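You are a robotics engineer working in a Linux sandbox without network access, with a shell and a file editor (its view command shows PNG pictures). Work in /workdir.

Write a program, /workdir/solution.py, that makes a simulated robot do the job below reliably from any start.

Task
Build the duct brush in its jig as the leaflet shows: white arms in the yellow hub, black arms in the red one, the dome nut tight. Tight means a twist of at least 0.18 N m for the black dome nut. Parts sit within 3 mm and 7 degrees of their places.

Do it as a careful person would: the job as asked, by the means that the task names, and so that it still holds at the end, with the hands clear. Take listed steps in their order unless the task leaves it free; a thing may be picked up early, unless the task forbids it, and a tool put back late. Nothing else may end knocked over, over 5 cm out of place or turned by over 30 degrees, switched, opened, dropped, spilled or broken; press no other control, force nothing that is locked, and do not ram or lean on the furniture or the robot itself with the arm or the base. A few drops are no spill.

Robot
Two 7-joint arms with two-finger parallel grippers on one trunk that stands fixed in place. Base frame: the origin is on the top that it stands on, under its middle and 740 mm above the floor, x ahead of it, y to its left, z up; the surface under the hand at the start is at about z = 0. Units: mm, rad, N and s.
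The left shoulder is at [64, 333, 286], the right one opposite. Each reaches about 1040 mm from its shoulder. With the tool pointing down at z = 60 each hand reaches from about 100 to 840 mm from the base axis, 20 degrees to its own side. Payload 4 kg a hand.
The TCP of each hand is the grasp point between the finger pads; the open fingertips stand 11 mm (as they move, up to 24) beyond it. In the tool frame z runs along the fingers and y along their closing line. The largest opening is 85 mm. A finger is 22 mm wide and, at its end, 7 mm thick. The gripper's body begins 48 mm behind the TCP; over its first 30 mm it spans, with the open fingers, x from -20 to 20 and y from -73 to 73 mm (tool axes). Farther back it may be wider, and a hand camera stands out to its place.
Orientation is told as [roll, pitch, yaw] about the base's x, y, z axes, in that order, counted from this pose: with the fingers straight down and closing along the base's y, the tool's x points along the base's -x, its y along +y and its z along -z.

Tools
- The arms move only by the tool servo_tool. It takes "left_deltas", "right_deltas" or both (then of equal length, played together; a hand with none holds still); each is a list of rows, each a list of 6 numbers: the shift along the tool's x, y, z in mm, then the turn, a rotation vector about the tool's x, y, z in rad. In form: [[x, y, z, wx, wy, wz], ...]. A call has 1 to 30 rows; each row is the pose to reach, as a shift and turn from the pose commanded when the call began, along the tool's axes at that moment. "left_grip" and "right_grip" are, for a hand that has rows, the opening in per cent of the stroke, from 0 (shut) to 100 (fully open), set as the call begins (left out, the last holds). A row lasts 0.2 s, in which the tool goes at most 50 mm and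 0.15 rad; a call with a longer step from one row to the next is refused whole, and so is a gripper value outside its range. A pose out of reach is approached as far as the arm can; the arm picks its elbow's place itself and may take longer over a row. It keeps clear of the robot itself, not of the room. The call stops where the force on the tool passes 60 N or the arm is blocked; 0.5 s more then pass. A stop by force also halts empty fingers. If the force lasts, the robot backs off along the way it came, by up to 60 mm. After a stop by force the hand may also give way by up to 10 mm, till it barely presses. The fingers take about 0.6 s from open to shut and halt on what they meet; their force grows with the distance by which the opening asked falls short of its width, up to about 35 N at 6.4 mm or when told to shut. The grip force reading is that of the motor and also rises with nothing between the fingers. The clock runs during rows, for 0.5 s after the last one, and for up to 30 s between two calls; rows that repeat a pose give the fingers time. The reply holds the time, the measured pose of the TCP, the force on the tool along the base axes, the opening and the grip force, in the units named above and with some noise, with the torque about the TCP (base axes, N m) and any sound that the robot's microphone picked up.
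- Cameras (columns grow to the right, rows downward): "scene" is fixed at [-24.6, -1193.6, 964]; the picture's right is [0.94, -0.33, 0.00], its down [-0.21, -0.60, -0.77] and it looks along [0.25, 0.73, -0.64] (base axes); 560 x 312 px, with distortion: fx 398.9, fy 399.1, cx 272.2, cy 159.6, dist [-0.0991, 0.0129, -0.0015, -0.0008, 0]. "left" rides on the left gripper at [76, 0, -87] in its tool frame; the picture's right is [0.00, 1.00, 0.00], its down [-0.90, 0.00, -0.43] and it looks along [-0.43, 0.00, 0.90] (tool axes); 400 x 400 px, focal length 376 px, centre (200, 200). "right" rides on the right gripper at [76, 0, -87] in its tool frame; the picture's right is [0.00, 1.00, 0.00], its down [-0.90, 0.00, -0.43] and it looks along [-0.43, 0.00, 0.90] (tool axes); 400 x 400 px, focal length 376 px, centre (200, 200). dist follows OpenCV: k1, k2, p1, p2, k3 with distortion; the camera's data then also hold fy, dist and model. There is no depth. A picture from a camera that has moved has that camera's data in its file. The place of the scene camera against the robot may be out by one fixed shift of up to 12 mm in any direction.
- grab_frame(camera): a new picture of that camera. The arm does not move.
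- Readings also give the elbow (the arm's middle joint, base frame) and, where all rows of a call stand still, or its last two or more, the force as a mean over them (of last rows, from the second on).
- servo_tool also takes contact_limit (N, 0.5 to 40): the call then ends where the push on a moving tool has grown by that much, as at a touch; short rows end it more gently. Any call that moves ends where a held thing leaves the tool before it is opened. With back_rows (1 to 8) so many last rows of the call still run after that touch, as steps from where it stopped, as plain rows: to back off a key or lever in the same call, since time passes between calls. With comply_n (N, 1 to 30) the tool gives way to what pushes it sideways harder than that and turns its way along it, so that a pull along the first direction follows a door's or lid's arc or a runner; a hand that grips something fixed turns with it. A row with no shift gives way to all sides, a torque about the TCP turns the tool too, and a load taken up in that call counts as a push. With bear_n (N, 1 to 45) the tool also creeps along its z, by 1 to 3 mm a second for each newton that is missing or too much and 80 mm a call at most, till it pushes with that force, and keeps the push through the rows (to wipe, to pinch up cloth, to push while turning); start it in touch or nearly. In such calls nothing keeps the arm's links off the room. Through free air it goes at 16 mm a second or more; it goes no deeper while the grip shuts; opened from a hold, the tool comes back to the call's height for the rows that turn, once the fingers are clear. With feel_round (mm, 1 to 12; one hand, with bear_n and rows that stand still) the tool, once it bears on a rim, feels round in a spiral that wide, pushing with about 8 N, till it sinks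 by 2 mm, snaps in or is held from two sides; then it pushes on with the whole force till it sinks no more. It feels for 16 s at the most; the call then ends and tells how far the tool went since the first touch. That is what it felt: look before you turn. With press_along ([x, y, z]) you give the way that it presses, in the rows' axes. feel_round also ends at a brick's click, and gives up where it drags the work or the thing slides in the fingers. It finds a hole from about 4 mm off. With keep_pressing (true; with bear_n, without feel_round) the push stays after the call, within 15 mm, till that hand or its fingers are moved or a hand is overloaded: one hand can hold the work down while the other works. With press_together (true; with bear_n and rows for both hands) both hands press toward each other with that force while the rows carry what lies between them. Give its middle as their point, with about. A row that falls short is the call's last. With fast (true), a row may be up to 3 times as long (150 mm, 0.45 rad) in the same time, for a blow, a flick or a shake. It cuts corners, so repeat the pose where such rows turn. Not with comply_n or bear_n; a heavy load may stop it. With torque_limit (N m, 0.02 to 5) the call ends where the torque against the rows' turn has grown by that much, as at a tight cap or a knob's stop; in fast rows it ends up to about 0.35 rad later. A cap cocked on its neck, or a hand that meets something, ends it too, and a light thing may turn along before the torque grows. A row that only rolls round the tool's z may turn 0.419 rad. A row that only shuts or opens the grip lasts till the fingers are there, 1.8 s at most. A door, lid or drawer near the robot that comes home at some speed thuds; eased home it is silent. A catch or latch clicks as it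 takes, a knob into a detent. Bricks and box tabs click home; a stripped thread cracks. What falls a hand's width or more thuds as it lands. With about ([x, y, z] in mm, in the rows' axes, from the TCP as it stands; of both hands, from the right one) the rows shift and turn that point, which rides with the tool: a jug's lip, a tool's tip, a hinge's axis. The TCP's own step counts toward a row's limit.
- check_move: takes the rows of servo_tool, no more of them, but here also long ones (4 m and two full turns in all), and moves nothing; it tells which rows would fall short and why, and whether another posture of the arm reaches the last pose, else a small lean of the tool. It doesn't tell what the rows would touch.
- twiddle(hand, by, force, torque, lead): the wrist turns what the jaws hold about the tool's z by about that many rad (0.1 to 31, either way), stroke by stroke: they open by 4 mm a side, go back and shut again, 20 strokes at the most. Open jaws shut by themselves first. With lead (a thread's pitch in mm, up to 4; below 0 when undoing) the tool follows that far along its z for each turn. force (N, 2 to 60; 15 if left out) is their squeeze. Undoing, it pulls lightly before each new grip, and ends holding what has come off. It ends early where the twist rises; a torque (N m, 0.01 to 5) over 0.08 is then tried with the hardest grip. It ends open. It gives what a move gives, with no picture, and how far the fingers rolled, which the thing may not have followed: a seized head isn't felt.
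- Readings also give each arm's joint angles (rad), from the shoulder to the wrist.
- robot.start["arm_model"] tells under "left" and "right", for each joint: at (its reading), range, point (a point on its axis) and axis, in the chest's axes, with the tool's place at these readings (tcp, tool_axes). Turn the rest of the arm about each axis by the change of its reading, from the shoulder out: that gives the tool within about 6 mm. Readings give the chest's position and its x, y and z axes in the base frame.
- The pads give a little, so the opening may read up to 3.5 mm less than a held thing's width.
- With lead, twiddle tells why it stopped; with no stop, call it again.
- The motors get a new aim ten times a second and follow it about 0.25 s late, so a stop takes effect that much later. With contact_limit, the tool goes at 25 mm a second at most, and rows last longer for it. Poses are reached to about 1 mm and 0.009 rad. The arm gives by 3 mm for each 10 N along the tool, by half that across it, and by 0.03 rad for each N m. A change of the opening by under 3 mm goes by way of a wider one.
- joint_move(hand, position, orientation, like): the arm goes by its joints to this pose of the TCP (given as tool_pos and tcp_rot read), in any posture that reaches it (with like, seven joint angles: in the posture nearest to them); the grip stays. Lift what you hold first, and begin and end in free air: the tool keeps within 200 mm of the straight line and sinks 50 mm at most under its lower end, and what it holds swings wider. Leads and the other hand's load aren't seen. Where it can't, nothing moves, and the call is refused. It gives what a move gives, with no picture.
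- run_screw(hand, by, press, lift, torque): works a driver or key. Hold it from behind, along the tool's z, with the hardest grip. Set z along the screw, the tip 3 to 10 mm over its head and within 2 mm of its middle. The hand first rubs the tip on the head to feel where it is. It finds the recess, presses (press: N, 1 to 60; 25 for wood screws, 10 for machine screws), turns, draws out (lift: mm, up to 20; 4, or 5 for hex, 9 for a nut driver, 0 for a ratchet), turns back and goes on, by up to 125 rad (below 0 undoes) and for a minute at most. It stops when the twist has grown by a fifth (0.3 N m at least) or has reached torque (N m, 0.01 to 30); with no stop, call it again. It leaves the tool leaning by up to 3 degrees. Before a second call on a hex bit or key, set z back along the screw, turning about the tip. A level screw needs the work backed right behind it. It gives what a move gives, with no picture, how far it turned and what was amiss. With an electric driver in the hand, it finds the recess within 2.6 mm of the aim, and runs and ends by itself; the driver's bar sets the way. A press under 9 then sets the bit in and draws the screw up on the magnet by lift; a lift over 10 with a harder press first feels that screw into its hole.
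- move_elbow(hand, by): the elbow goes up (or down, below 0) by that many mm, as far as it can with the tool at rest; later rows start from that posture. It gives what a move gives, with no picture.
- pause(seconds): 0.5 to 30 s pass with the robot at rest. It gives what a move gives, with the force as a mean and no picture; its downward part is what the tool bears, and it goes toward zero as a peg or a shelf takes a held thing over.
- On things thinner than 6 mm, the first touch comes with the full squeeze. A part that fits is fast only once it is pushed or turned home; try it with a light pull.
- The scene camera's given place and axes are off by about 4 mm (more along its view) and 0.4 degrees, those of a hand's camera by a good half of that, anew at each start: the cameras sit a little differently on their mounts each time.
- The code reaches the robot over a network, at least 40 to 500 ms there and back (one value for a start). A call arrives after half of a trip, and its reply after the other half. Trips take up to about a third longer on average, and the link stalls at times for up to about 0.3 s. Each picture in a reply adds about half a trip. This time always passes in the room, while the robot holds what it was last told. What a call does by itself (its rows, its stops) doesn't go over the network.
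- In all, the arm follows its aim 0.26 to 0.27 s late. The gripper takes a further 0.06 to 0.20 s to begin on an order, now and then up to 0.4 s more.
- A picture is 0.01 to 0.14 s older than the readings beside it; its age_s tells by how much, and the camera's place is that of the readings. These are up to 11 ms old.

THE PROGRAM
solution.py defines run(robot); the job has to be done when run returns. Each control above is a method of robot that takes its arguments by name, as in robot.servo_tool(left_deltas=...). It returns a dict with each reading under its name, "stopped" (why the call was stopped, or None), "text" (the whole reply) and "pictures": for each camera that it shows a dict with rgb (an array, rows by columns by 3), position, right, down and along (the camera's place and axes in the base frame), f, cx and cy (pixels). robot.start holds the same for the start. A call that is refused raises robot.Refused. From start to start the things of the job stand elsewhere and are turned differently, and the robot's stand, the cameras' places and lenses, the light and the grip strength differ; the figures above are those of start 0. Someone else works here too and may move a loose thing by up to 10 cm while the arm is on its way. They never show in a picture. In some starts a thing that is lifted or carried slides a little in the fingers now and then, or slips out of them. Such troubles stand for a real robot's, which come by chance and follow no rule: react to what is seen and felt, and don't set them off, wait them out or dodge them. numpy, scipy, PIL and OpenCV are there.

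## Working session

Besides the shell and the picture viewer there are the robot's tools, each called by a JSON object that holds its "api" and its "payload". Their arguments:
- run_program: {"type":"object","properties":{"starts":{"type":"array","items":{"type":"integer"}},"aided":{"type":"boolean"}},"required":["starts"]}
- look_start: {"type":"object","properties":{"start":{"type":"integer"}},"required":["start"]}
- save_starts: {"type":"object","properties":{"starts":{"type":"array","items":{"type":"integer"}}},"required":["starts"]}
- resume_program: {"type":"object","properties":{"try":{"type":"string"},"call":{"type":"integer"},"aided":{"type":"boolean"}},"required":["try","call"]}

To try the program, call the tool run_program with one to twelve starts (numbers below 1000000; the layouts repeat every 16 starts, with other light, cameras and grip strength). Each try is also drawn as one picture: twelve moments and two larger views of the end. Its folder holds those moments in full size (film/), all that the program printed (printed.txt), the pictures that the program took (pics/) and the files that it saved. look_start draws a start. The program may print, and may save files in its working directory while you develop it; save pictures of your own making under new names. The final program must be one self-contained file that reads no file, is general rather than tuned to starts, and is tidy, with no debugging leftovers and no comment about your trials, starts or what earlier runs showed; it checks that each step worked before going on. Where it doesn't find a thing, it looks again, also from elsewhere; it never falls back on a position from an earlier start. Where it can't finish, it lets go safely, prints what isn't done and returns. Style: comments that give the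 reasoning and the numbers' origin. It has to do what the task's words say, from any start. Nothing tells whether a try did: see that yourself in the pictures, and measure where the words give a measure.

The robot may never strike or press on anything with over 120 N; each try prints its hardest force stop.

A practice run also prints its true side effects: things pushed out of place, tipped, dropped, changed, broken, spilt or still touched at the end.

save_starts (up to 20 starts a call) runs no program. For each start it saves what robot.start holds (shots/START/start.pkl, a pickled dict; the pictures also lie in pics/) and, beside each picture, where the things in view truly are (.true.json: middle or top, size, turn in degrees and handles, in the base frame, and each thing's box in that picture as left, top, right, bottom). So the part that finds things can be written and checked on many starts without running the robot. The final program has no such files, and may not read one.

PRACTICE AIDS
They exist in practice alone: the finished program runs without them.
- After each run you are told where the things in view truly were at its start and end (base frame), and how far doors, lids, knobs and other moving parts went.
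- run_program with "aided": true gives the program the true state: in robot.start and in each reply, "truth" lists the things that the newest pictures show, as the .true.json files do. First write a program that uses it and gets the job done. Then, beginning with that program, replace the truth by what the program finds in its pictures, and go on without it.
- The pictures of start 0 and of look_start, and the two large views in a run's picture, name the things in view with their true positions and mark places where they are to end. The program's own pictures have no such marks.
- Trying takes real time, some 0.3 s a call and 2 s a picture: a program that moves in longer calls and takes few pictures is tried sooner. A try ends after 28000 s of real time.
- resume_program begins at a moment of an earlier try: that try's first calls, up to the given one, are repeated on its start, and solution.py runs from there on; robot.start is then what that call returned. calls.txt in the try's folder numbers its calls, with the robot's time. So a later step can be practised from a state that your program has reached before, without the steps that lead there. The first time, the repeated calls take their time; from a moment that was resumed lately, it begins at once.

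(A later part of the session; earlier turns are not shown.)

```bash
cd /workdir && ls && ls runs | tail -20 && wc -l src/*.py && for k in 4 10 15 12; do echo "== $k"; grep -E "ASTRAY|TROUBLE|UNBUILD|FORCED|SET ASIDE" runs/019_start$k/log.txt | cut -c1-220; done
```

```text
__pycache__
build.sh
core.py
data
dev.sh
dv.py
ed.py
hook.py
hook_drop.py
lg.sh
lib0.py
meas.py
mont.py
ortho.py
pics
rp.py
runs
shots
solution.py
src
start0
v
xp.py
017_start14
017_start2
017_start3
017_start5
017_start6
017_start7
017_start8
017_start9
018_start10
018_start11
018_start12
018_start15
018_start3
018_start4
019_start10
019_start11
019_start12
019_start15
019_start3
019_start4
   251 src/p1.py
   300 src/p2.py
   388 src/p3.py
   151 src/p4.py
   315 src/p5.py
   227 src/p6.py
   346 src/p7.py
   119 src/tail.py
  2097 total
== 4
[166 391] FORCED DROP white 3 [ 348.5 -201.3  189.5] [-57.6  78.5]
[166 391] TROUBLE the white arm has slipped out of the fingers still_held<add<build
[186 438]   ASTRAY white 7 views [ 387.  -201.4   14.8] white [ 519.7 -327.6   52.5] yaw 88.3 lean 90.7 sup 0.29 | NEAR [335.0, -114.0, 15.0] yaw 37.0 tilt 0
[186 438] TROUBLE no hand can get at the white arm rescue<add<build
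[202 489]   ASTRAY white 4 views [ 519.7 -327.6   52.5] white [ 567.2 -361.9   82.1] yaw 84.9 lean 72.3 sup 0.28 | NEAR [335.0, -114.0, 15.0] yaw 37.0 tilt 0
[202 489] SET ASIDE white [ 567.2 -361.9   82.1] yaw 84.9 lean 72.3 sup 0.00
[208 508] TROUBLE the fingers shut to 0 mm on the white arm close_on<reach_for<pick
[234 604] SET ASIDE white [ 334.7 -115.4   14.4] yaw 37.0 lean 0.0 sup 0.00
[344 841] FORCED DROP white 6 [ 344.9 -159.5  189.9] [-29.5  61.6]
[344 841] TROUBLE the white arm has slipped out of the fingers still_held<add<build
[366 897]   ASTRAY white 7 views [ 385.2 -158.5   14.8] white [ 516.7 -292.9  101.3] yaw 131.7 lean 96.9 sup 0.35 | NEAR [448.0, -213.0, 66.0] yaw -27.0 tilt 0
[366 897] SET ASIDE white [ 516.7 -292.9  101.3] yaw 131.7 lean 96.9 sup 0.00
[372 917] TROUBLE the fingers shut to 0 mm on the white arm close_on<reach_for<pick
[390 975]   ASTRAY white 3 views [ 516.7 -292.9  101.3] white [ 657.9 -321.6   56.9] yaw -97.5 lean 62.9 sup 0.18 | NEAR [448.0, -213.0, 66.0] yaw -27.0 tilt 0
[390 975] TROUBLE no hand can get at the white arm rescue<add<build
[390 975]   ASTRAY white 0 views [ 657.9 -321.6   56.9] None
[390 975] TROUBLE the white arm is not where it was locate<rescue<add
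[435 1082] TROUBLE the fingers shut to 0 mm on the white arm close_on<hand_over<take
[473 1179] SET ASIDE black [ 333.5 -286.3   14.8] yaw 15.8 lean 0.0 sup 0.00
[508 1271] FORCED DROP white 7 [ 347.1 -199.7  188.5] [42.7 65.5]
[508 1271] TROUBLE the white arm has slipped out of the fingers still_held<add<build
[528 1317]   ASTRAY white 7 views [ 386.9 -201.3   14.8] white [ 521.1 -326.6   52.5] yaw 89.9 lean 56.8 sup 0.27 | NEAR [447.0, -215.0, 66.0] yaw -30.0 tilt 0
[528 1317] TROUBLE no hand can get at the white arm rescue<add<build
[550 1389]   ASTRAY white 4 views [ 521.1 -326.6   52.5] white [ 587.2 -324.    68.8] yaw -122.8 lean 24.1 sup 0.19 | NEAR [447.0, -215.0, 66.0] yaw -30.0 tilt 0
[550 1389] TROUBLE no hand can get at the white arm rescue<add<build
[553 1402]   ASTRAY white 1 views [ 587.2 -324.    68.8] white [ 709.6 -233.1  120.9] yaw 8.5 lean 102.9 sup 0.06 | NEAR [447.0, -215.0, 66.0] yaw -30.0 tilt 0
[553 1402] TROUBLE no hand can get at the white arm rescue<add<build
[555 1410]   ASTRAY white 0 views [ 709.6 -233.1  120.9] None
[555 1410] TROUBLE the white arm is not where it was locate<rescue<add
[588 1485] SET ASIDE black [ 344.2 -385.    24.1] yaw -89.7 lean 0.0 sup 0.00
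[606 1532] SET ASIDE black [ 300.3 -385.3   23.8] yaw -89.8 lean 0.0 sup 0.00
[646 1644]   ASTRAY white 1 views [736.6 407.1  14.8] white [739.2 296.8  39.6] yaw 50.8 lean 105.4 sup 0.25 | NEAR [447.0, -141.0, 66.0] yaw 29.0 tilt 0
[646 1644] TROUBLE the white arm does not lie free fetch<add<build
[648 1648]   ASTRAY white 1 views [739.2 296.8  39.6] white [891.8 393.6  33.4] yaw 160.0 lean 96.5 sup 0.00 | NEAR [447.0, -141.0, 66.0] yaw 29.0 tilt 0
[648 1648] TROUBLE no hand can get at the white arm rescue<add<build
[648 1648]   ASTRAY white 0 views [891.8 393.6  33.4] None
[648 1648] TROUBLE the white arm is not where it was locate<rescue<add
[693 1749]   ASTRAY white 7 views [ 413.5 -198.3   61.8] white [ 550.  -330.2   48.8] yaw 92.5 lean 51.9 sup 0.16 | NEAR [446.0, -217.0, 66.0] yaw -31.0 tilt 0
[706 1793]   ASTRAY white 4 views [ 550.  -330.2   48.8] white [ 574.8 -332.2   73.8] yaw -132.7 lean 123.0 sup 0.25 | NEAR [446.0, -217.0, 66.0] yaw -31.0 tilt 0
[706 1793] TROUBLE no hand can get at the white arm rescue<add<build
[713 1817]   ASTRAY white 2 views [ 574.8 -332.2   73.8] white [ 570.7 -371.2   59.5] yaw 157.0 lean 132.6 sup 0.34 | NEAR [446.0, -217.0, 66.0] yaw -31.0 tilt 0
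[713 1817] TROUBLE no hand can get at the white arm rescue<add<build
[723 1859]   ASTRAY white 3 views [ 570.7 -371.2   59.5] white [ 544.6 -501.1   98.7] yaw -77.5 lean 120.7 sup 0.26 | NEAR [380.0, -254.0, 66.0] yaw -90.0 tilt 0
[723 1859] SET ASIDE white [ 544.6 -501.1   98.7] yaw -77.5 lean 120.7 sup 0.00
[729 1880] TROUBLE the fingers shut to 0 mm on the white arm close_on<reach_for<pick
[750 1943]   ASTRAY white 5 views [ 544.6 -501.1   98.7] white [ 574.7 -526.7   50.3] yaw 69.7 lean 135.5 sup 0.36 | NEAR [380.0, -254.0, 66.0] yaw -90.0 tilt 0
[750 1943] TROUBLE no hand can get at the white arm rescue<add<build
[762 1985]   ASTRAY white 4 views [ 574.7 -526.7   50.3] white [ 571.7 -551.5   22. ] yaw 119.2 lean 166.8 sup 0.26 | NEAR [380.0, -254.0, 66.0] yaw -90.0 tilt 0
[762 1985] TROUBLE no hand can get at the white arm rescue<add<build
[762 1985] TROUBLE 8 tries did not get past this build<run<run
== 10
[95 218] SET ASIDE black [ 476.8 -185.5   23.2] yaw -89.4 lean 0.0 sup 0.00
[137 308] SET ASIDE yellow [215.7 419.8  21.4] yaw -10.6 lean 9.3 sup 0.00
[188 404] FORCED DROP white 3 [346.5  56.3 189.4] [ 29.1 107.7]
[188 404] TROUBLE the white arm has slipped out of the fingers still_held<add<build
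[210 457]   ASTRAY white 7 views [386.8  56.4  14.8] white [551.7 -80.2 140. ] yaw 165.6 lean 144.7 sup 0.41 | NEAR [351.0, 156.0, 48.0] yaw 114.0 tilt 90
[210 457] SET ASIDE white [551.7 -80.2 140. ] yaw 165.6 lean 144.7 sup 0.00
[215 472] TROUBLE the fingers shut to 0 mm on the white arm close_on<reach_for<pick
[227 507]   ASTRAY white 0 views [551.7 -80.2 140. ] None
[227 507] TROUBLE the white arm is not where it was locate<rescue<add
[266 590]   ASTRAY white 6 views [415.5  21.9  61.8] white [512.9 -10.5  87.8] yaw -91.9 lean 163.1 sup 0.22 | NEAR [351.0, 156.0, 48.0] yaw 114.0 tilt 90
[284 644]   ASTRAY white 4 views [512.9 -10.5  87.8] white [ 561.3 -162.2   73.4] yaw -172.2 lean 81.6 sup 0.43 | NEAR [351.0, 156.0, 48.0] yaw 114.0 tilt 90
[284 644] TROUBLE no hand can get at the white arm rescue<add<build
[302 706]   ASTRAY white 4 views [ 561.3 -162.2   73.4] white [ 555.6 -315.3   17. ] yaw -54.5 lean 66.1 sup 0.25 | NEAR [210.0, -10.0, 15.0] yaw -107.0 tilt 0
[302 706] TROUBLE no hand can get at the white arm rescue<add<build
[315 751]   ASTRAY white 5 views [ 555.6 -315.3   17. ] white [ 600.2 -307.4   42.5] yaw 179.5 lean 95.2 sup 0.21 | NEAR [210.0, -10.0, 15.0] yaw -107.0 tilt 0
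[315 751] TROUBLE no hand can get at the white arm rescue<add<build
[315 751]   ASTRAY white 0 views [ 600.2 -307.4   42.5] None
[315 751] TROUBLE the white arm is not where it was locate<rescue<add
[354 835]   ASTRAY white 6 views [416.5  20.5  61.8] white [514.2   3.5  88.1] yaw -88.4 lean 141.5 sup 0.23 | NEAR [351.0, 156.0, 48.0] yaw 114.0 tilt 90
[379 914]   ASTRAY white 4 views [514.2   3.5  88.1] white [ 566.6 -153.8   61.2] yaw -58.4 lean 64.1 sup 0.26 | NEAR [351.0, 156.0, 48.0] yaw 114.0 tilt 90
[379 914] TROUBLE no hand can get at the white arm rescue<add<build
[379 914] TROUBLE 8 tries did not get past this build<run<run
== 15
[99 233] SET ASIDE black [ 445.8 -274.3   14.9] yaw -167.3 lean 0.0 sup 0.00
[195 435] SET ASIDE white [225.8 -75.9  14.4] yaw 112.0 lean 0.0 sup 0.00
[243 531] FORCED DROP white 5 [ 342.  -112.   189.2] [30.4 46.6]
[243 531] TROUBLE the white arm has slipped out of the fingers still_held<add<build
[258 568]   ASTRAY white 5 views [ 380.8 -112.8   14.8] white [ 514.1 -228.6   43.4] yaw 86.0 lean 64.3 sup 0.23 | NEAR [455.0, -137.0, 66.0] yaw -13.0 tilt 0
[258 568] UNBUILD white [ 454.  -137.7   65.8] yaw -12.7 lean 0.0 sup 0.00
[258 568] SET ASIDE white [ 454.  -137.7   65.8] yaw -12.7 lean 0.0 sup 0.00
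[285 651]   ASTRAY white 3 views [ 514.1 -228.6   43.4] white [ 634.7 -365.4   36.6] yaw -156.2 lean 135.9 sup 0.29 | NEAR [403.0, -193.0, 66.0] yaw -73.0 tilt 0
[285 651] TROUBLE no hand can get at the white arm rescue<add<build
[285 651]   ASTRAY white 0 views [ 634.7 -365.4   36.6] None
[285 651] TROUBLE the white arm is not where it was locate<rescue<add
[389 893] FORCED DROP white 6 [ 391.5 -157.9  188.3] [-49.6  57.1]
[389 893] TROUBLE the white arm has slipped out of the fingers still_held<add<build
[407 940]   ASTRAY white 7 views [ 430.3 -158.7   14.8] white [ 561.7 -299.4   88.6] yaw -67.0 lean 112.4 sup 0.19 | NEAR [402.0, -193.0, 66.0] yaw -74.0 tilt 0
[407 940] TROUBLE no hand can get at the white arm rescue<add<build
[413 954]   ASTRAY white 2 views [ 561.7 -299.4   88.6] white [ 672.  -287.6   28.5] yaw -26.1 lean 116.8 sup 0.16 | NEAR [454.0, -138.0, 66.0] yaw -13.0 tilt 0
[413 954] TROUBLE no hand can get at the white arm rescue<add<build
[413 954]   ASTRAY white 0 views [ 672.  -287.6   28.5] None
[413 954] TROUBLE the white arm is not where it was locate<rescue<add
[460 1064] TROUBLE the fingers met something 6 mm short of the white arm close_on<hand_over<take
[508 1191] FORCED DROP white 7 [408.6 -91.4 188.4] [10.8 15.6]
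[508 1191] TROUBLE the white arm has slipped out of the fingers still_held<add<build
[536 1276]   ASTRAY white 5 views [447.2 -91.3  14.8] white [455.7 -40.2  45.7] yaw 153.9 lean 90.1 sup 0.91 | NEAR [455.0, -40.0, 48.0] yaw -135.0 tilt 90
[536 1276] SET ASIDE white [455.7 -40.2  45.7] yaw 153.9 lean 90.1 sup 0.00
[583 1414]   ASTRAY white 7 views [459.5  80.6  55. ] white [576.2 -11.9  87.2] yaw -1.0 lean 174.7 sup 0.31 | NEAR [462.0, 53.0, 57.0] yaw -71.0 tilt 90
[583 1414] TROUBLE no hand can get at the white arm rescue<add<build
[595 1455]   ASTRAY white 2 views [576.2 -11.9  87.2] white [723.1 -30.3  45.9] yaw 155.6 lean 134.3 sup 0.41 | NEAR [462.0, 53.0, 57.0] yaw -71.0 tilt 90
[595 1455] TROUBLE no hand can get at the white arm rescue<add<build
[595 1455]   ASTRAY white 0 views [723.1 -30.3  45.9] None
[595 1455] TROUBLE the white arm is not where it was locate<rescue<add
[639 1548]   ASTRAY white 7 views [ 390.6 -159.1   61.8] white [ 561.8 -322.2   29.2] yaw 141.5 lean 89.1 sup 0.25 | NEAR [400.0, -194.0, 66.0] yaw -75.0 tilt 0
[645 1568]   ASTRAY white 3 views [ 561.8 -322.2   29.2] white [ 661.  -432.    61.8] yaw -7.8 lean 125.2 sup 0.18 | NEAR [400.0, -194.0, 66.0] yaw -75.0 tilt 0
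[645 1568] TROUBLE no hand can get at the white arm rescue<add<build
[645 1568]   ASTRAY white 0 views [ 661.  -432.    61.8] None
[645 1568] TROUBLE the white arm is not where it was locate<rescue<add
[692 1677]   ASTRAY white 7 views [ 389.6 -155.9   61.8] white [ 527.8 -287.6   28.2] yaw 155.2 lean 88.3 sup 0.23 | NEAR [400.0, -194.0, 66.0] yaw -75.0 tilt 0
[700 1710]   ASTRAY white 3 views [ 527.8 -287.6   28.2] white [ 563.  -354.9   92. ] yaw -117.8 lean 92.4 sup 0.17 | NEAR [400.0, -194.0, 66.0] yaw -75.0 tilt 0
[700 1710] TROUBLE no hand can get at the white arm rescue<add<build
[724 1795]   ASTRAY white 4 views [ 563.  -354.9   92. ] white [ 561.1 -370.8   82.7] yaw -172.8 lean 98.2 sup 0.31 | NEAR [400.0, -194.0, 66.0] yaw -75.0 tilt 0
[724 1795] TROUBLE no hand can get at the white arm rescue<add<build
[724 1795] TROUBLE 8 tries did not get past this build<run<run
== 12
[80 208] SET ASIDE black [ 482.2 -150.    14.5] yaw -83.9 lean 0.0 sup 0.00
[234 602] SET ASIDE black [ 317.9 -391.    23.3] yaw 100.0 lean 0.0 sup 0.00
[270 701] FORCED DROP white 7 [ 358.6 -200.4  188.9] [ 39.4 116.6]
[270 701] TROUBLE the white arm has slipped out of the fingers still_held<add<build
[335 895] FORCED DROP white 8 [ 322.  -181.6  188.5] [-2.3 39.6]
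[335 895] TROUBLE the white arm has slipped out of the fingers still_held<add<build
[358 947]   ASTRAY white 7 views [ 361.  -181.7   14.8] white [ 530.2 -292.6   30.7] yaw 103.9 lean 55.0 sup 0.24 | NEAR [423.0, -196.0, 66.0] yaw -28.0 tilt 0
[358 947] TROUBLE no hand can get at the white arm rescue<add<build
[367 984]   ASTRAY white 3 views [ 530.2 -292.6   30.7] white [ 566.1 -364.7   63.8] yaw 89.2 lean 106.7 sup 0.27 | NEAR [423.0, -196.0, 66.0] yaw -28.0 tilt 0
[367 984] TROUBLE no hand can get at the white arm rescue<add<build
[381 1040]   ASTRAY white 5 views [ 566.1 -364.7   63.8] white [ 574.2 -510.    77.1] yaw -132.2 lean 74.3 sup 0.31 | NEAR [423.0, -196.0, 66.0] yaw -28.0 tilt 0
[381 1040] TROUBLE no hand can get at the white arm rescue<add<build
[401 1116]   ASTRAY white 4 views [ 574.2 -510.    77.1] white [ 596.4 -552.6   72.5] yaw -169.5 lean 58.6 sup 0.10 | NEAR [358.0, -236.0, 66.0] yaw -88.0 tilt 0
[401 1116] TROUBLE no hand can get at the white arm rescue<add<build
[405 1128]   ASTRAY white 1 views [ 596.4 -552.6   72.5] white [ 591.8 -560.1   34. ] yaw -131.0 lean 72.0 sup 0.24 | NEAR [358.0, -236.0, 66.0] yaw -88.0 tilt 0
[405 1128] TROUBLE no hand can get at the white arm rescue<add<build
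[407 1133]   ASTRAY white 1 views [ 591.8 -560.1   34. ] white [ 606.9 -636.1  106.5] yaw 103.0 lean 72.5 sup 0.37 | NEAR [358.0, -236.0, 66.0] yaw -88.0 tilt 0
[407 1133] TROUBLE no hand can get at the white arm rescue<add<build
[407 1133]   ASTRAY white 0 views [ 606.9 -636.1  106.5] None
[407 1133] TROUBLE the white arm is not where it was locate<rescue<add
[407 1133] TROUBLE 8 tries did not get past this build<run<run
```

```bash
cd /workdir && cat src/p1.py src/p2.py
```

```text
"""Builds the duct brush in its jig.

Units are mm, rad and N; a pose is a 4 x 4 matrix in the robot's base frame.
"""
from functools import cache
from itertools import product

import cv2
import numpy as np
from scipy import ndimage
from scipy.spatial import cKDTree
from scipy.spatial.transform import Rotation

PI = np.pi
UP = np.array([0., 0., 1.])


class Trouble(Exception):
    """A step did not work; the text says what was seen or felt."""


# ---------------------------------------------------------------- poses

def shift(x=0., y=0., z=0.):
    T = np.eye(4)
    T[:3, 3] = x, y, z
    return T


def turn(x=0., y=0., z=0.):
    """The pose that only turns, by this rotation vector."""
    T = np.eye(4)
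    T[:3, :3] = cv2.Rodrigues(np.array([x, y, z], float))[0]
    return T


def inv(T):
    U = np.eye(4)
    U[:3, :3] = T[:3, :3].T
    U[:3, 3] = -T[:3, 3] @ T[:3, :3]
    return U


def apply(T, points):
    return np.asarray(points) @ T[:3, :3].T + T[:3, 3]


def rotvec(T):
    return Rotation.from_matrix(T[:3, :3]).as_rotvec()


def norm(v):
    return np.linalg.norm(v, axis=-1)


def wrap(angle, period=2 * PI):
    return (angle + period / 2) % period - period / 2


def gap(A, B):
    """The distance and the angle between two poses."""
    return norm(A[:3, 3] - B[:3, 3]), norm(rotvec(inv(A) @ B))


def between(A, B, s):
    D = inv(A) @ B
    return A @ shift(*D[:3, 3] * s) @ turn(*rotvec(D) * s)


def heading(T):
    return np.arctan2(T[1, 0], T[0, 0])


def lean(T):
    """The angle between a pose's z and the upright."""
    return np.arccos(np.clip(T[2, 2], -1, 1))


# Fingers straight down; the tool's x, and with it the camera, points along -x.
DOWN = np.diag([-1., 1., -1., 1.])


# ---------------------------------------------------------------- arms

class Hand:
    """One arm with its gripper and camera.

    Its moves are planned for the posture with the elbow straight up (third joint
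    at zero), in which the joint angles follow from the pose in closed form.
    """

    def __init__(self, link, name):
        self.link, self.name = link, name
        self.side = 1 if name == 'left' else -1
        start = link.robot.start
        model = start['arm_model'][name]
        points = np.array(model['point'])
        self.shoulder = points[1] @ np.array(start['chest axes']) + start['chest position']
        self.upper = norm(points[3] - points[1])
        self.fore = norm(points[5] - points[3])
        self.reach = norm(np.array(model['tcp']) - points[5])
        self.range = np.array(model['range'])
        roll, bend = self.side * UP, [0, 1, 0]
        self.axes = np.array([-roll, bend, roll, bend, roll, bend, roll])
        self.aim = self.pose      # rows count from the pose last commanded, not from the one read
        self.parked = False
        self.trail = []           # the routes it has taken since it last parked, gripped or let go
        self.cast = self.mount = None                 # its camera's colour cast and error on its mount
        self.part = self.grasp = self.hold = None     # what it holds, how, and that part's pose in the tool's frame

    def read(self, what):
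        return self.link.last[f'{self.name}_{what}']

    @property
    def pose(self):
        T = shift(*self.read('tool_pos'))
        T[:3, :3] = Rotation.from_euler('xyz', self.read('tcp_rot')).as_matrix()
        return T @ DOWN

    @property
    def width(self):
        return self.read('gripper_width')

    def joints(self, T):
        """The joint angles for a pose, or None where the wrist is out of reach."""
        d = T[:3, 3] - self.reach * T[:3, 2] - self.shoulder
        a, b, c = self.upper, self.fore, norm(d)
        if not a - b < c < a + b:
            return None
        azimuth = np.arctan2(d[1], d[0])
        bend = PI - np.arccos((a * a + b * b - c * c) / (2 * a * b))
        lift = np.arctan2(norm(d[:2]), d[2]) - np.arccos((a * a + c * c - b * b) / (2 * a * c))
        M = (turn(z=azimuth) @ turn(y=lift + bend))[:3, :3].T @ T[:3, :3] * [-1, -1, 1]
        return np.array([-self.side * azimuth, lift, 0, bend,
                         self.side * np.arctan2(M[1, 2], M[0, 2]), np.arccos(np.clip(M[2, 2], -1, 1)),
                         self.side * np.arctan2(M[2, 1], -M[2, 0])])

    def frames(self, q):
        """The frame of each joint, and last the tool's; in turn the joints roll about their z and bend about their y."""
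        frames = [shift(*self.shoulder)]
        for i, length in enumerate((0, self.upper, 0, self.fore, 0, 0, self.reach)):
            frames.append(frames[-1] @ turn(*self.axes[i] * q[i]) @ shift(z=length))
        return frames[:7] + [frames[7] @ turn(z=PI)]

    def chain(self, q):
        """The elbow, the wrist and the tool's pose at these joint angles."""
        frames = self.frames(q)
        return frames[2][:3, 3], frames[4][:3, 3], frames[7]

    def elbows(self, poses):
        """Where the elbow will be at each of these poses: servo_tool takes the least joint motion for each step."""
        q, found = np.array(self.read('joint angles')), []
        error = self.read('elbow') - self.chain(q)[0]
        for A, B in zip([self.aim, *poses], poses):
            for s in np.linspace(0, 1, int(gap(A, B)[0] / 25) + 3)[1:]:
                *frames, tool = self.frames(q)
                axes = [frame[:3, :3] @ axis for frame, axis in zip(frames, self.axes)]
                slopes = np.array([[*np.cross(axis, tool[:3, 3] - frame[:3, 3]), *axis] for frame, axis in zip(frames, axes)])
                T = between(A, B, s)
                q = q + np.linalg.pinv(slopes.T) @ np.r_[T[:3, 3] - tool[:3, 3], rotvec(T @ inv(tool))]
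            found.append(self.chain(q)[0] + error)
        return np.array(found)

    def slack(self, T):
        """How far (rad) a pose keeps from the joints' stops and from a stretched arm or wrist."""
        q = self.joints(T)
        if q is None:
            return -1.
        room = np.minimum(q - self.range[:, 0], self.range[:, 1] - q)
        room[[0, 4, 6]] -= 0.2      # these three take up the elbow's sideways wander
        room[3] *= 3                # the elbow's bend is not touched by it
        return min(room.min(), q[3] - 0.3, q[5] - 0.25)

    def path(self, A, B):
        """Poses from A to B along which every joint turns evenly, so that none meets its stop."""
        a, b = self.joints(A), self.joints(B)
        n = int(np.abs(b - a).max() / 0.12) + 1
        return [self.chain(a + (b - a) * (i + 1) / n)[2] for i in range(n)]

    def rows(self, poses):
        steps = [inv(self.aim) @ T for T in poses]
        return {f'{self.name}_deltas': [[float(v) for v in (*D[:3, 3], *rotvec(D))] for D in steps]}

    def can_follow(self, poses):
        """Asks the robot whether the arm would get through these poses without meeting the robot itself."""
        some = [poses[round(i)] for i in np.linspace(0, len(poses) - 1, min(len(poses), 30))]
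        return 'would meet' not in self.link.call('check_move', **self.rows(some))['text']

    def servo(self, poses, grip=None, **options):
        """One servo call with a row for each pose; grip is the opening in mm. Returns why it stopped."""
        options.update(self.rows(poses))
        if grip is not None:
            options[f'{self.name}_grip'] = float(np.clip(grip / 0.85, 0, 100))
        stopped = self.link.call('servo_tool', **options)['stopped']
        if stopped or 'bear_n' in options or 'comply_n' in options:
            self.aim = self.pose
            return stopped
        # Poses are reached to about 1 mm and 0.009 rad; a miss beyond that means that the aim was misjudged.
        far, angle = gap(self.pose, poses[-1])
        self.aim = between(self.pose, poses[-1], 0.7 / max(1, far, angle / 0.009))
        return 'the arm fell short' if far > 12 or angle > 0.1 else None

    def move(self, *poses, grip=None, step=45., **options):
        """Goes through the poses in straight lines, step mm a row; returns why it stopped, or None."""
        todo = list(poses)
        while todo:
            at, rows = self.aim, []
            # A call ends before its turn nears half a circle, where rotation vectors jump.
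            while todo and len(rows) < 30 and gap(self.aim, at)[1] < 2.6:
                far, angle = gap(at, todo[0])
                n = int(max(far / step, angle / 0.135)) + 1
                at = between(at, todo[0], 1 / n)
                rows.append(at)
                if n == 1:
                    todo.pop(0)
            stopped = self.servo(rows, grip, **options)
            if stopped:
                return stopped
        return None

    def go(self, *poses, **options):
        """A move through free air."""
        if stopped := self.move(*poses, **options):
            raise Trouble(f'the {self.name} hand was stopped: {stopped}')

    def grip(self, opening):
        self.servo([self.aim], opening)

    def swing(self, T):
        """Goes to a pose by the joints, which also sets the elbow straight up again."""
        self.link.call('joint_move', hand=self.name, position=T[:3, 3].tolist(), like=self.joints(T).tolist(),
                       orientation=Rotation.from_matrix((T @ DOWN)[:3, :3]).as_euler('xyz').tolist())
        self.aim = T if gap(self.pose, T)[0] < 3 else self.pose

    def shot(self):
        return self.link.call('grab_frame', camera=self.name)['pictures'][self.name], self.pose, self.width


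class Link:
    """The robot with its latest readings."""

    def __init__(self, robot):
        self.robot, self.last = robot, robot.start

    def call(self, tool, **arguments):
        try:
            reply = getattr(self.robot, tool)(**arguments)
        except self.robot.Refused as refusal:
            raise Trouble(f'{tool} was refused: {refusal}') from None
        self.last = {**self.last, **reply}
        return self.last


# ---------------------------------------------------------------- shapes
# All sizes were measured from close pictures. Every shape is a list of convex pieces, each
# given by its corners. A part's frame lies in the middle of its foot, with z up as it is built in.

def ring(radius, *heights, n=48):
    a = np.arange(n) * 2 * PI / n
    return np.vstack([np.c_[radius * np.cos(a), radius * np.sin(a), np.full(n, z)] for z in heights])


def hexagon(*heights, across=12.):
    """The arbor's section, with one flat facing x."""
    return apply(turn(z=PI / 6), ring(across / np.sqrt(3), *heights, n=6))


def box(xs, ys, zs):
    return np.array([[x, y, z] for x in xs for y in ys for z in zs], float)


def fingertip(opening):
    """How far the fingertips stand beyond the TCP (felt on the table)."""
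    return np.interp(opening, [0, 12, 30, 42, 60, 85], [24, 24.5, 23.7, 22.1, 18.5, 11])


def finger_pieces(opening):
    """Pad, finger, knuckle and linkage of both sides, in the tool's frame."""
    y, tip, part = opening / 2, fingertip(opening), opening / 85
    linkage = [[x, *yz] for x in (-14, 14) for yz in ((y + 15, tip - 42), (20, -85), (y + 31, tip - 46),
                                                      (62 + 8 * part, -60 - 24 * part))]
    pieces = [box((-11, 11), (y, y + 7), (tip - 37.5, tip)), box((-8, 8), (y + 7, y + 16), (tip - 42, tip - 11)),
              box((-19.5, 19.5), (y + 2, y + 19), (-55, tip - 37)), np.array(linkage)]
    return [piece * [1, side, 1] for piece in pieces for side in (1, -1)]


# Palm, wrist and hand camera.
BODY_PIECES = [box((-20, 20), (-38, 38), (-78, -48)), box((-40, 40), (-40, 40), (-310, -78)),
               box((40, 100), (-48, 48), (-125, -78))]
CAMERA = np.array([76., 0., -87.])
GAZE = np.array([-0.432, 0., 0.902])

ARMS, HUBS = ('white', 'black'), ('yellow', 'red')
NAMES = dict(jig='jig', arbor='arbor', yellow='yellow hub', red='red hub', white='white arm',
             black='black arm', disc='cover disc', nut='dome nut')
BRUSH_RADIUS, BRUSH_TOP = 124., 110.
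POCKET_RADIUS, POCKET_FLOOR = 36., 4.
# The red hub's pockets lie between the flats of its bore, the yellow hub's face them.
POCKETS = {kind: [turn(z=first + k * PI / 3) @ shift(POCKET_RADIUS, 0, POCKET_FLOOR) for k in range(6)]
           for kind, first in (('yellow', 0.), ('red', PI / 6))}
BLOCK = box((-8, 8), (-6, 6), (0, 24))
WIRE = shift(z=18) @ turn(y=PI / 2)     # its z runs along an arm's wire
BRISTLES = apply(WIRE, ring(11.5, 21, 86, n=16))
DOME = np.vstack([ring(15.4, 0, 14, n=24)] +
                 [ring(15.7 * np.cos(a), 17 + 16 * np.sin(a), n=24) for a in np.linspace(0, 1.2, 6)])
SOLIDS = dict(
    jig=[ring(65, 0, 15), np.vstack([ring(24, 15), ring(20, 42)])],
    arbor=[hexagon(0, 22), ring(16, 22, 27, n=24), hexagon(27, 83), ring(4, 83, 115, n=12)],
    disc=[ring(48.7, 0, 4.2), ring(13, 4, 17, n=24)], nut=[DOME],
    **{kind: [ring(48.7, 0, 15.8), ring(13, 16, 28, n=24)] for kind in HUBS},
    **{kind: [BLOCK, BRISTLES, apply(WIRE, ring(1.5, 8, 21, n=4))] for kind in ARMS})


class Part:
    def __init__(self, kind, pose):
        self.kind, self.pose = kind, pose
        self.support = 0.       # the share of its outline that was found in the pictures
        self.tried = []         # the (hand, grasp) pairs already used on it
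        self.astray = False     # it fell, or lies among other things, and its pose is only roughly known

    @property
    def middle(self):
        low, high = (f(np.vstack(SOLIDS[self.kind]), 0) for f in (np.min, np.max))
        return apply(self.pose, (low + high) / 2)

    @property
    def upright(self):
        return lean(self.pose) < 0.45

    def solids(self):
        return [apply(self.pose, piece) for piece in SOLIDS[self.kind]]

    def bulk(self):
        """Points on and in the part."""
        return np.vstack([piece * s + piece.mean(0) * (1 - s) for piece in self.solids() for s in (1, 0.6, 0.2)])

    def distance(self, other):
        """The gap between two parts, seen from above."""
        return cKDTree(self.bulk()[:, :2]).query(other.bulk()[:, :2])[0].min()


# ---------------------------------------------------------------- pictures

def ramp(x, zero, one):
    return np.clip((x - zero) / (one - zero), 0, 1)


def blur(image, sigma):
    return cv2.GaussianBlur(image, (0, 0), sigma)


def chroma(rgb):
    """log(R / G) and log(B / G), which shade and exposure leave alone."""
    logs = np.log(blur(rgb.astype(np.float32), 0.9) + 4)
    return logs[..., 0] - logs[..., 1], logs[..., 2] - logs[..., 1]


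def colour_cast(pictures):
    """A camera's colour cast, from the table's green, which lies at (-0.14, -0.11) without one."""
    both = np.concatenate([np.stack(chroma(p['rgb']), -1)[:250].reshape(-1, 2) for p in pictures])
    # The grey fingers in the lower corners say roughly where grey lies; the table is far larger.
    grey = np.median(np.concatenate([np.stack(chroma(p['rgb']), -1)[310:380, [8, 16, 384, 392]].reshape(-1, 2)
                                     for p in pictures]), 0)
    green = grey + [-0.14, -0.11]
    for radius in (0.09, 0.06, 0.05, 0.05):
        green = np.median(both[norm(both - green) < radius], 0)
    return green - [-0.14, -0.11]


class View:
    """A hand camera's picture, with maps (0 to 1) of what each pixel shows."""

    def __init__(self, picture, tool, opening, cast, mount):
        self.told = shift(*picture['position'])
        self.told[:3, :3] = Rotation.from_matrix(np.c_[picture['right'], picture['down'], picture['along']]).as_matrix()
        self.tool, self.opening = tool, opening
        self.f, self.centre = picture['f'], np.array([picture['cx'], picture['cy']]) - 0.5
        rgb = picture['rgb'].astype(np.float32)
        self.shape = rgb.shape[:2]
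        self.place(mount)

        u, v = (c - np.float32(k) for c, k in zip(chroma(rgb), cast))
        # The table (-0.14, -0.11), the boards (0.16, -0.29) and their blends lie on one line;
        # greyness is the distance from it, 1 at the colourless parts.
        greyness = (0.51 * u + 0.86 * v) / 0.166 + 1
        yellow, red = ramp(v, -0.5, -0.8), ramp(u + 0.5 * v, 0.25, 0.65)
        blue = ramp(v - 0.6 * u, 0.12, 0.3)
        grey = ramp(greyness, 0.2, 0.8) * (1 - red) * (1 - blue)
        ground = ramp(greyness, 0.65, 0.35) * (1 - yellow)
        # Table and boards are about as bright in green, so that channel scales the brightness.
        level = np.median(rgb[..., 1][self.free & (ground >= min(0.5, ground[self.free].max()))])
        self.rgb = blur(rgb / level, 0.5)
        light = self.rgb[..., 1]
        wood = ground * ramp(u - 0.6 * v, 0.05, 0.2)
        self.maps = dict(yellow=yellow, red=red, blue=blue, grey=grey, ground=ground, light=light,
                         wood=wood, green=(ground - wood) * ramp(light, 0.45, 0.65), dark=ramp(light, 0.9, 0.1),
                         white=grey * ramp(light, 0.55, 0.95), black=ramp(light, 1.0, 0.6) * (0.15 + 0.85 * grey))
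        self.maps['seam'] = ramp(np.abs(light - blur(light, 1.5)) / (blur(light, 1.5) + 0.02), 0.03, 0.2)
        for kind in ARMS:       # bristles stand in rows 3 mm apart
            self.maps[kind + ' fuzz'] = blur(self.maps[kind], 2.2)

    def place(self, mount):
        """Sets the camera's error on its mount (None while unknown) and masks the fingers."""
        self.pose = self.told if mount is None else self.told @ mount
        # A mount that is 5 mm off moves the fingers by 20 pixels.
        self.free = self.beside([apply(self.tool, piece) for piece in finger_pieces(self.opening)],
                                20 if mount is None else 2)

    def beside(self, pieces, margin):
        """The pixels that keep this many pixels from the pieces."""
        hidden = np.zeros(self.shape, np.uint8)
        for piece in pieces:
            cv2.fillConvexPoly(hidden, cv2.convexHull(np.int32(self.project(piece))), 1)
        return cv2.dilate(hidden, np.ones((2 * margin + 1,) * 2, np.uint8)) == 0

    def project(self, points, pose=None):
        local = apply(inv(self.pose if pose is None else pose), points)
        return local[..., :2] / np.maximum(local[..., 2:], 5) * self.f + self.centre

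    def sample(self, image, pixels):
        pixels = np.float32(pixels)
        return cv2.remap(image, pixels[..., 0], pixels[..., 1], cv2.INTER_LINEAR, borderMode=cv2.BORDER_REPLICATE)

    def shows(self, pixels, border=4):
        size = np.array(self.shape[::-1])
        cells = np.clip(np.round(pixels).astype(int), 0, size - 1)
        return ((pixels > border) & (pixels < size - 1 - border)).all(-1) & self.free[cells[..., 1], cells[..., 0]]


class Grid:
    """A map of the table; columns run along x and rows along y."""

    def __init__(self, low, high, cell):
        self.low, self.cell = np.array(low, float), cell
        self.size = tuple(int(n) for n in (np.array(high) - self.low) / cell + 1)
        self.xy = np.stack(np.meshgrid(*[self.low[i] + cell * np.arange(self.size[i]) for i in (0, 1)]), -1)

    def blank(self):
        return np.zeros(self.size[::-1], np.float32)

    def cells(self, points):
        return (np.asarray(points)[..., :2] - self.low) / self.cell

    def at(self, image, points):
        cells = np.clip(np.round(self.cells(points)).astype(int), 0, np.array(self.size) - 1)
        return image[cells[..., 1], cells[..., 0]]

    def footprint(self, piece, grow=0.):
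        mask = np.zeros(self.size[::-1], np.uint8)
        hull = cv2.convexHull(np.int32(self.cells(piece) * 8))
        cv2.fillConvexPoly(mask, hull, 1, shift=3)
        if grow:
            cv2.polylines(mask, [hull], True, 1, max(1, round(2 * grow / self.cell)), shift=3)
        return mask > 0

    def lay(self, view, image, z):
        """The image as it would lie on the level z; zero where the view does not show that level."""
        world = np.array([[self.cell, 0, self.low[0]], [0, self.cell, self.low[1]], [0, 0, z], [0, 0, 1]])
        lens = np.array([[view.f, 0, view.centre[0]], [0, view.f, view.centre[1]], [0, 0, 1]])
        return cv2.warpPerspective(np.float32(image), lens @ (inv(view.pose) @ world)[:3], self.size,
                                   flags=cv2.INTER_LINEAR | cv2.WARP_INVERSE_MAP)

    def mosaic(self, views, names, z, covers=()):
        """The mean of the views' maps on the level z; steep sight counts most, as it has least parallax."""
        sums, total = {name: self.blank() for name in names}, self.blank()
        for view in views:
            slant = norm(self.xy - view.pose[:2, 3]) / (view.pose[2, 3] - z)
            weight, shown = np.float32(1 / (1 + (slant / 0.4) ** 4)), view.free & view.beside(covers, 3)
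            total += weight * self.lay(view, shown, z)
            for name in names:
                sums[name] += weight * self.lay(view, view.maps[name] * shown, z)
        return {name: image / (total + 1e-4) for name, image in sums.items()}, total > 0.01


# ---------------------------------------------------------------- finding parts

def patch(xs, ys):
    """Points that fill a rectangle and its mirror image across the x axis."""
    points = box(np.arange(xs[0], xs[1] + 0.1), np.arange(ys[0], ys[1] + 0.1), [0])
    return np.vstack([points, points * [1, -1, 1]])


def annulus(inner, outer):
    points = patch((-outer, outer), (0, outer))
    return points[(norm(points) >= inner) & (norm(points) <= outer)]


# How each part looks from above: its pose on the table, the number of headings to try, and marks.
# A mark is a map, where it is high, where it is low, and how much the latter counts; the marks multiply.
LYING_ARBOR = shift(z=19.3) @ turn(y=PI / 2 + 0.136) @ turn(z=PI / 2)      # it rests on its flange and on its tip
LOOKS = dict(
    jig=[(shift(), 1, [('blue', annulus(10, 58), annulus(71, 77), 1.)])],
    disc=[(shift(), 1, [('grey', annulus(16, 43), annulus(54, 60), 1.)])],
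    nut=[(shift(), 1, [('black', annulus(0, 12), annulus(22, 27), 1.)])],
    arbor=[(shift(), 1, [('white', annulus(9, 14), annulus(20, 25), 1.)]),
           (LYING_ARBOR, 90, [('white', patch((2, 112), (0, 2)), patch((34, 112), (11, 15)), 1.),
                              ('white', patch((22, 27), (0, 9)), patch((36, 46), (11, 15)), 0.5)])],
    **{kind: [(shift(), 1, [(kind, annulus(0, 44), annulus(54, 60), 1.)])] for kind in HUBS},
    **{kind: [(shift(), 72, [(kind, patch((24, 82), (3, 9)),
                              np.vstack([patch((24, 82), (16, 19)), patch((91, 97), (0, 10))]), 1.),
                             ('white', patch((-5, 5), (0, 4)),
                              np.vstack([patch((11, 16), (5, 10)), patch((-16, -12), (0, 5))]), 1.)])]
       for kind in ARMS})
MOSAIC_MAPS = ('blue', 'grey', 'white', 'black', 'yellow', 'red', 'wood', 'green', 'ground')
MOSAIC_LEVEL = 22.      # about the height of what shows of most parts


def match(grid, maps, marks, headings):
    """For each cell the best score of a part's marks, and the heading that gives it."""
    best, best_heading = grid.blank(), grid.blank()
    for angle in np.arange(headings) * 2 * PI / headings:
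        score = 1.
        for name, high, low, weight in marks:
            cells = np.round(apply(turn(z=angle), np.vstack([high, low]))[:, :2] / grid.cell).astype(int)
            corner = np.minimum(cells.min(0), 0)
            kernel = np.zeros((np.maximum(cells.max(0), 0) - corner + 1)[::-1], np.float32)
            np.add.at(kernel, tuple((cells - corner).T[::-1]),
                      np.r_[np.full(len(high), 1 / len(high)), np.full(len(low), -weight / len(low))])
            answer = cv2.filter2D(maps[name], -1, kernel, anchor=tuple(int(c) for c in -corner),
                                  borderType=cv2.BORDER_CONSTANT)
            score = score * np.clip(answer, 0, 1) ** (1 / len(marks))
        best_heading[score > best] = angle
        best = np.maximum(best, score)
    return best, best_heading


def find(grid, maps, wanted, favour):
    """The likeliest parts, up to so many of each kind, to about 4 mm; favour weighs the cells."""
    answers = [(kind, rest, *match(grid, maps, marks, headings))
               for kind, count in wanted.items() if count for rest, headings, marks in LOOKS[kind]]
    on_board = blur(maps['wood'], 12 / grid.cell) > 0.5 * blur(maps['ground'], 12 / grid.cell)
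    parts = []
    while answers:
        kind, rest, score, headings = max(answers, key=lambda a: (a[2] * favour).max())
        cell = np.unravel_index((score * favour).argmax(), score.shape)
        if score[cell] * (favour[cell] > 0) < 0.45:     # true parts score 0.65 or more
            break
        part = Part(kind, shift(*grid.xy[cell], 9. * on_board[cell]) @ turn(z=headings[cell]) @ rest)
        part.score = score[cell]
        parts.append(part)
        if sum(p.kind == kind for p in parts) == wanted[kind]:
            answers = [a for a in answers if a[0] != kind]
        # No other part can lie on this one.
        covered = np.any([grid.footprint(piece, 5) for piece in part.solids()], 0)
        for other, other_rest, other_score, other_headings in answers:
            other_score[covered] = 0
            if other_rest is LYING_ARBOR or other in ARMS:
                for reach in (30, 55, 80):
                    other_score[grid.at(covered, grid.xy + reach * np.stack(
                        [np.cos(other_headings), np.sin(other_headings)], -1))] = 0
    return parts
```

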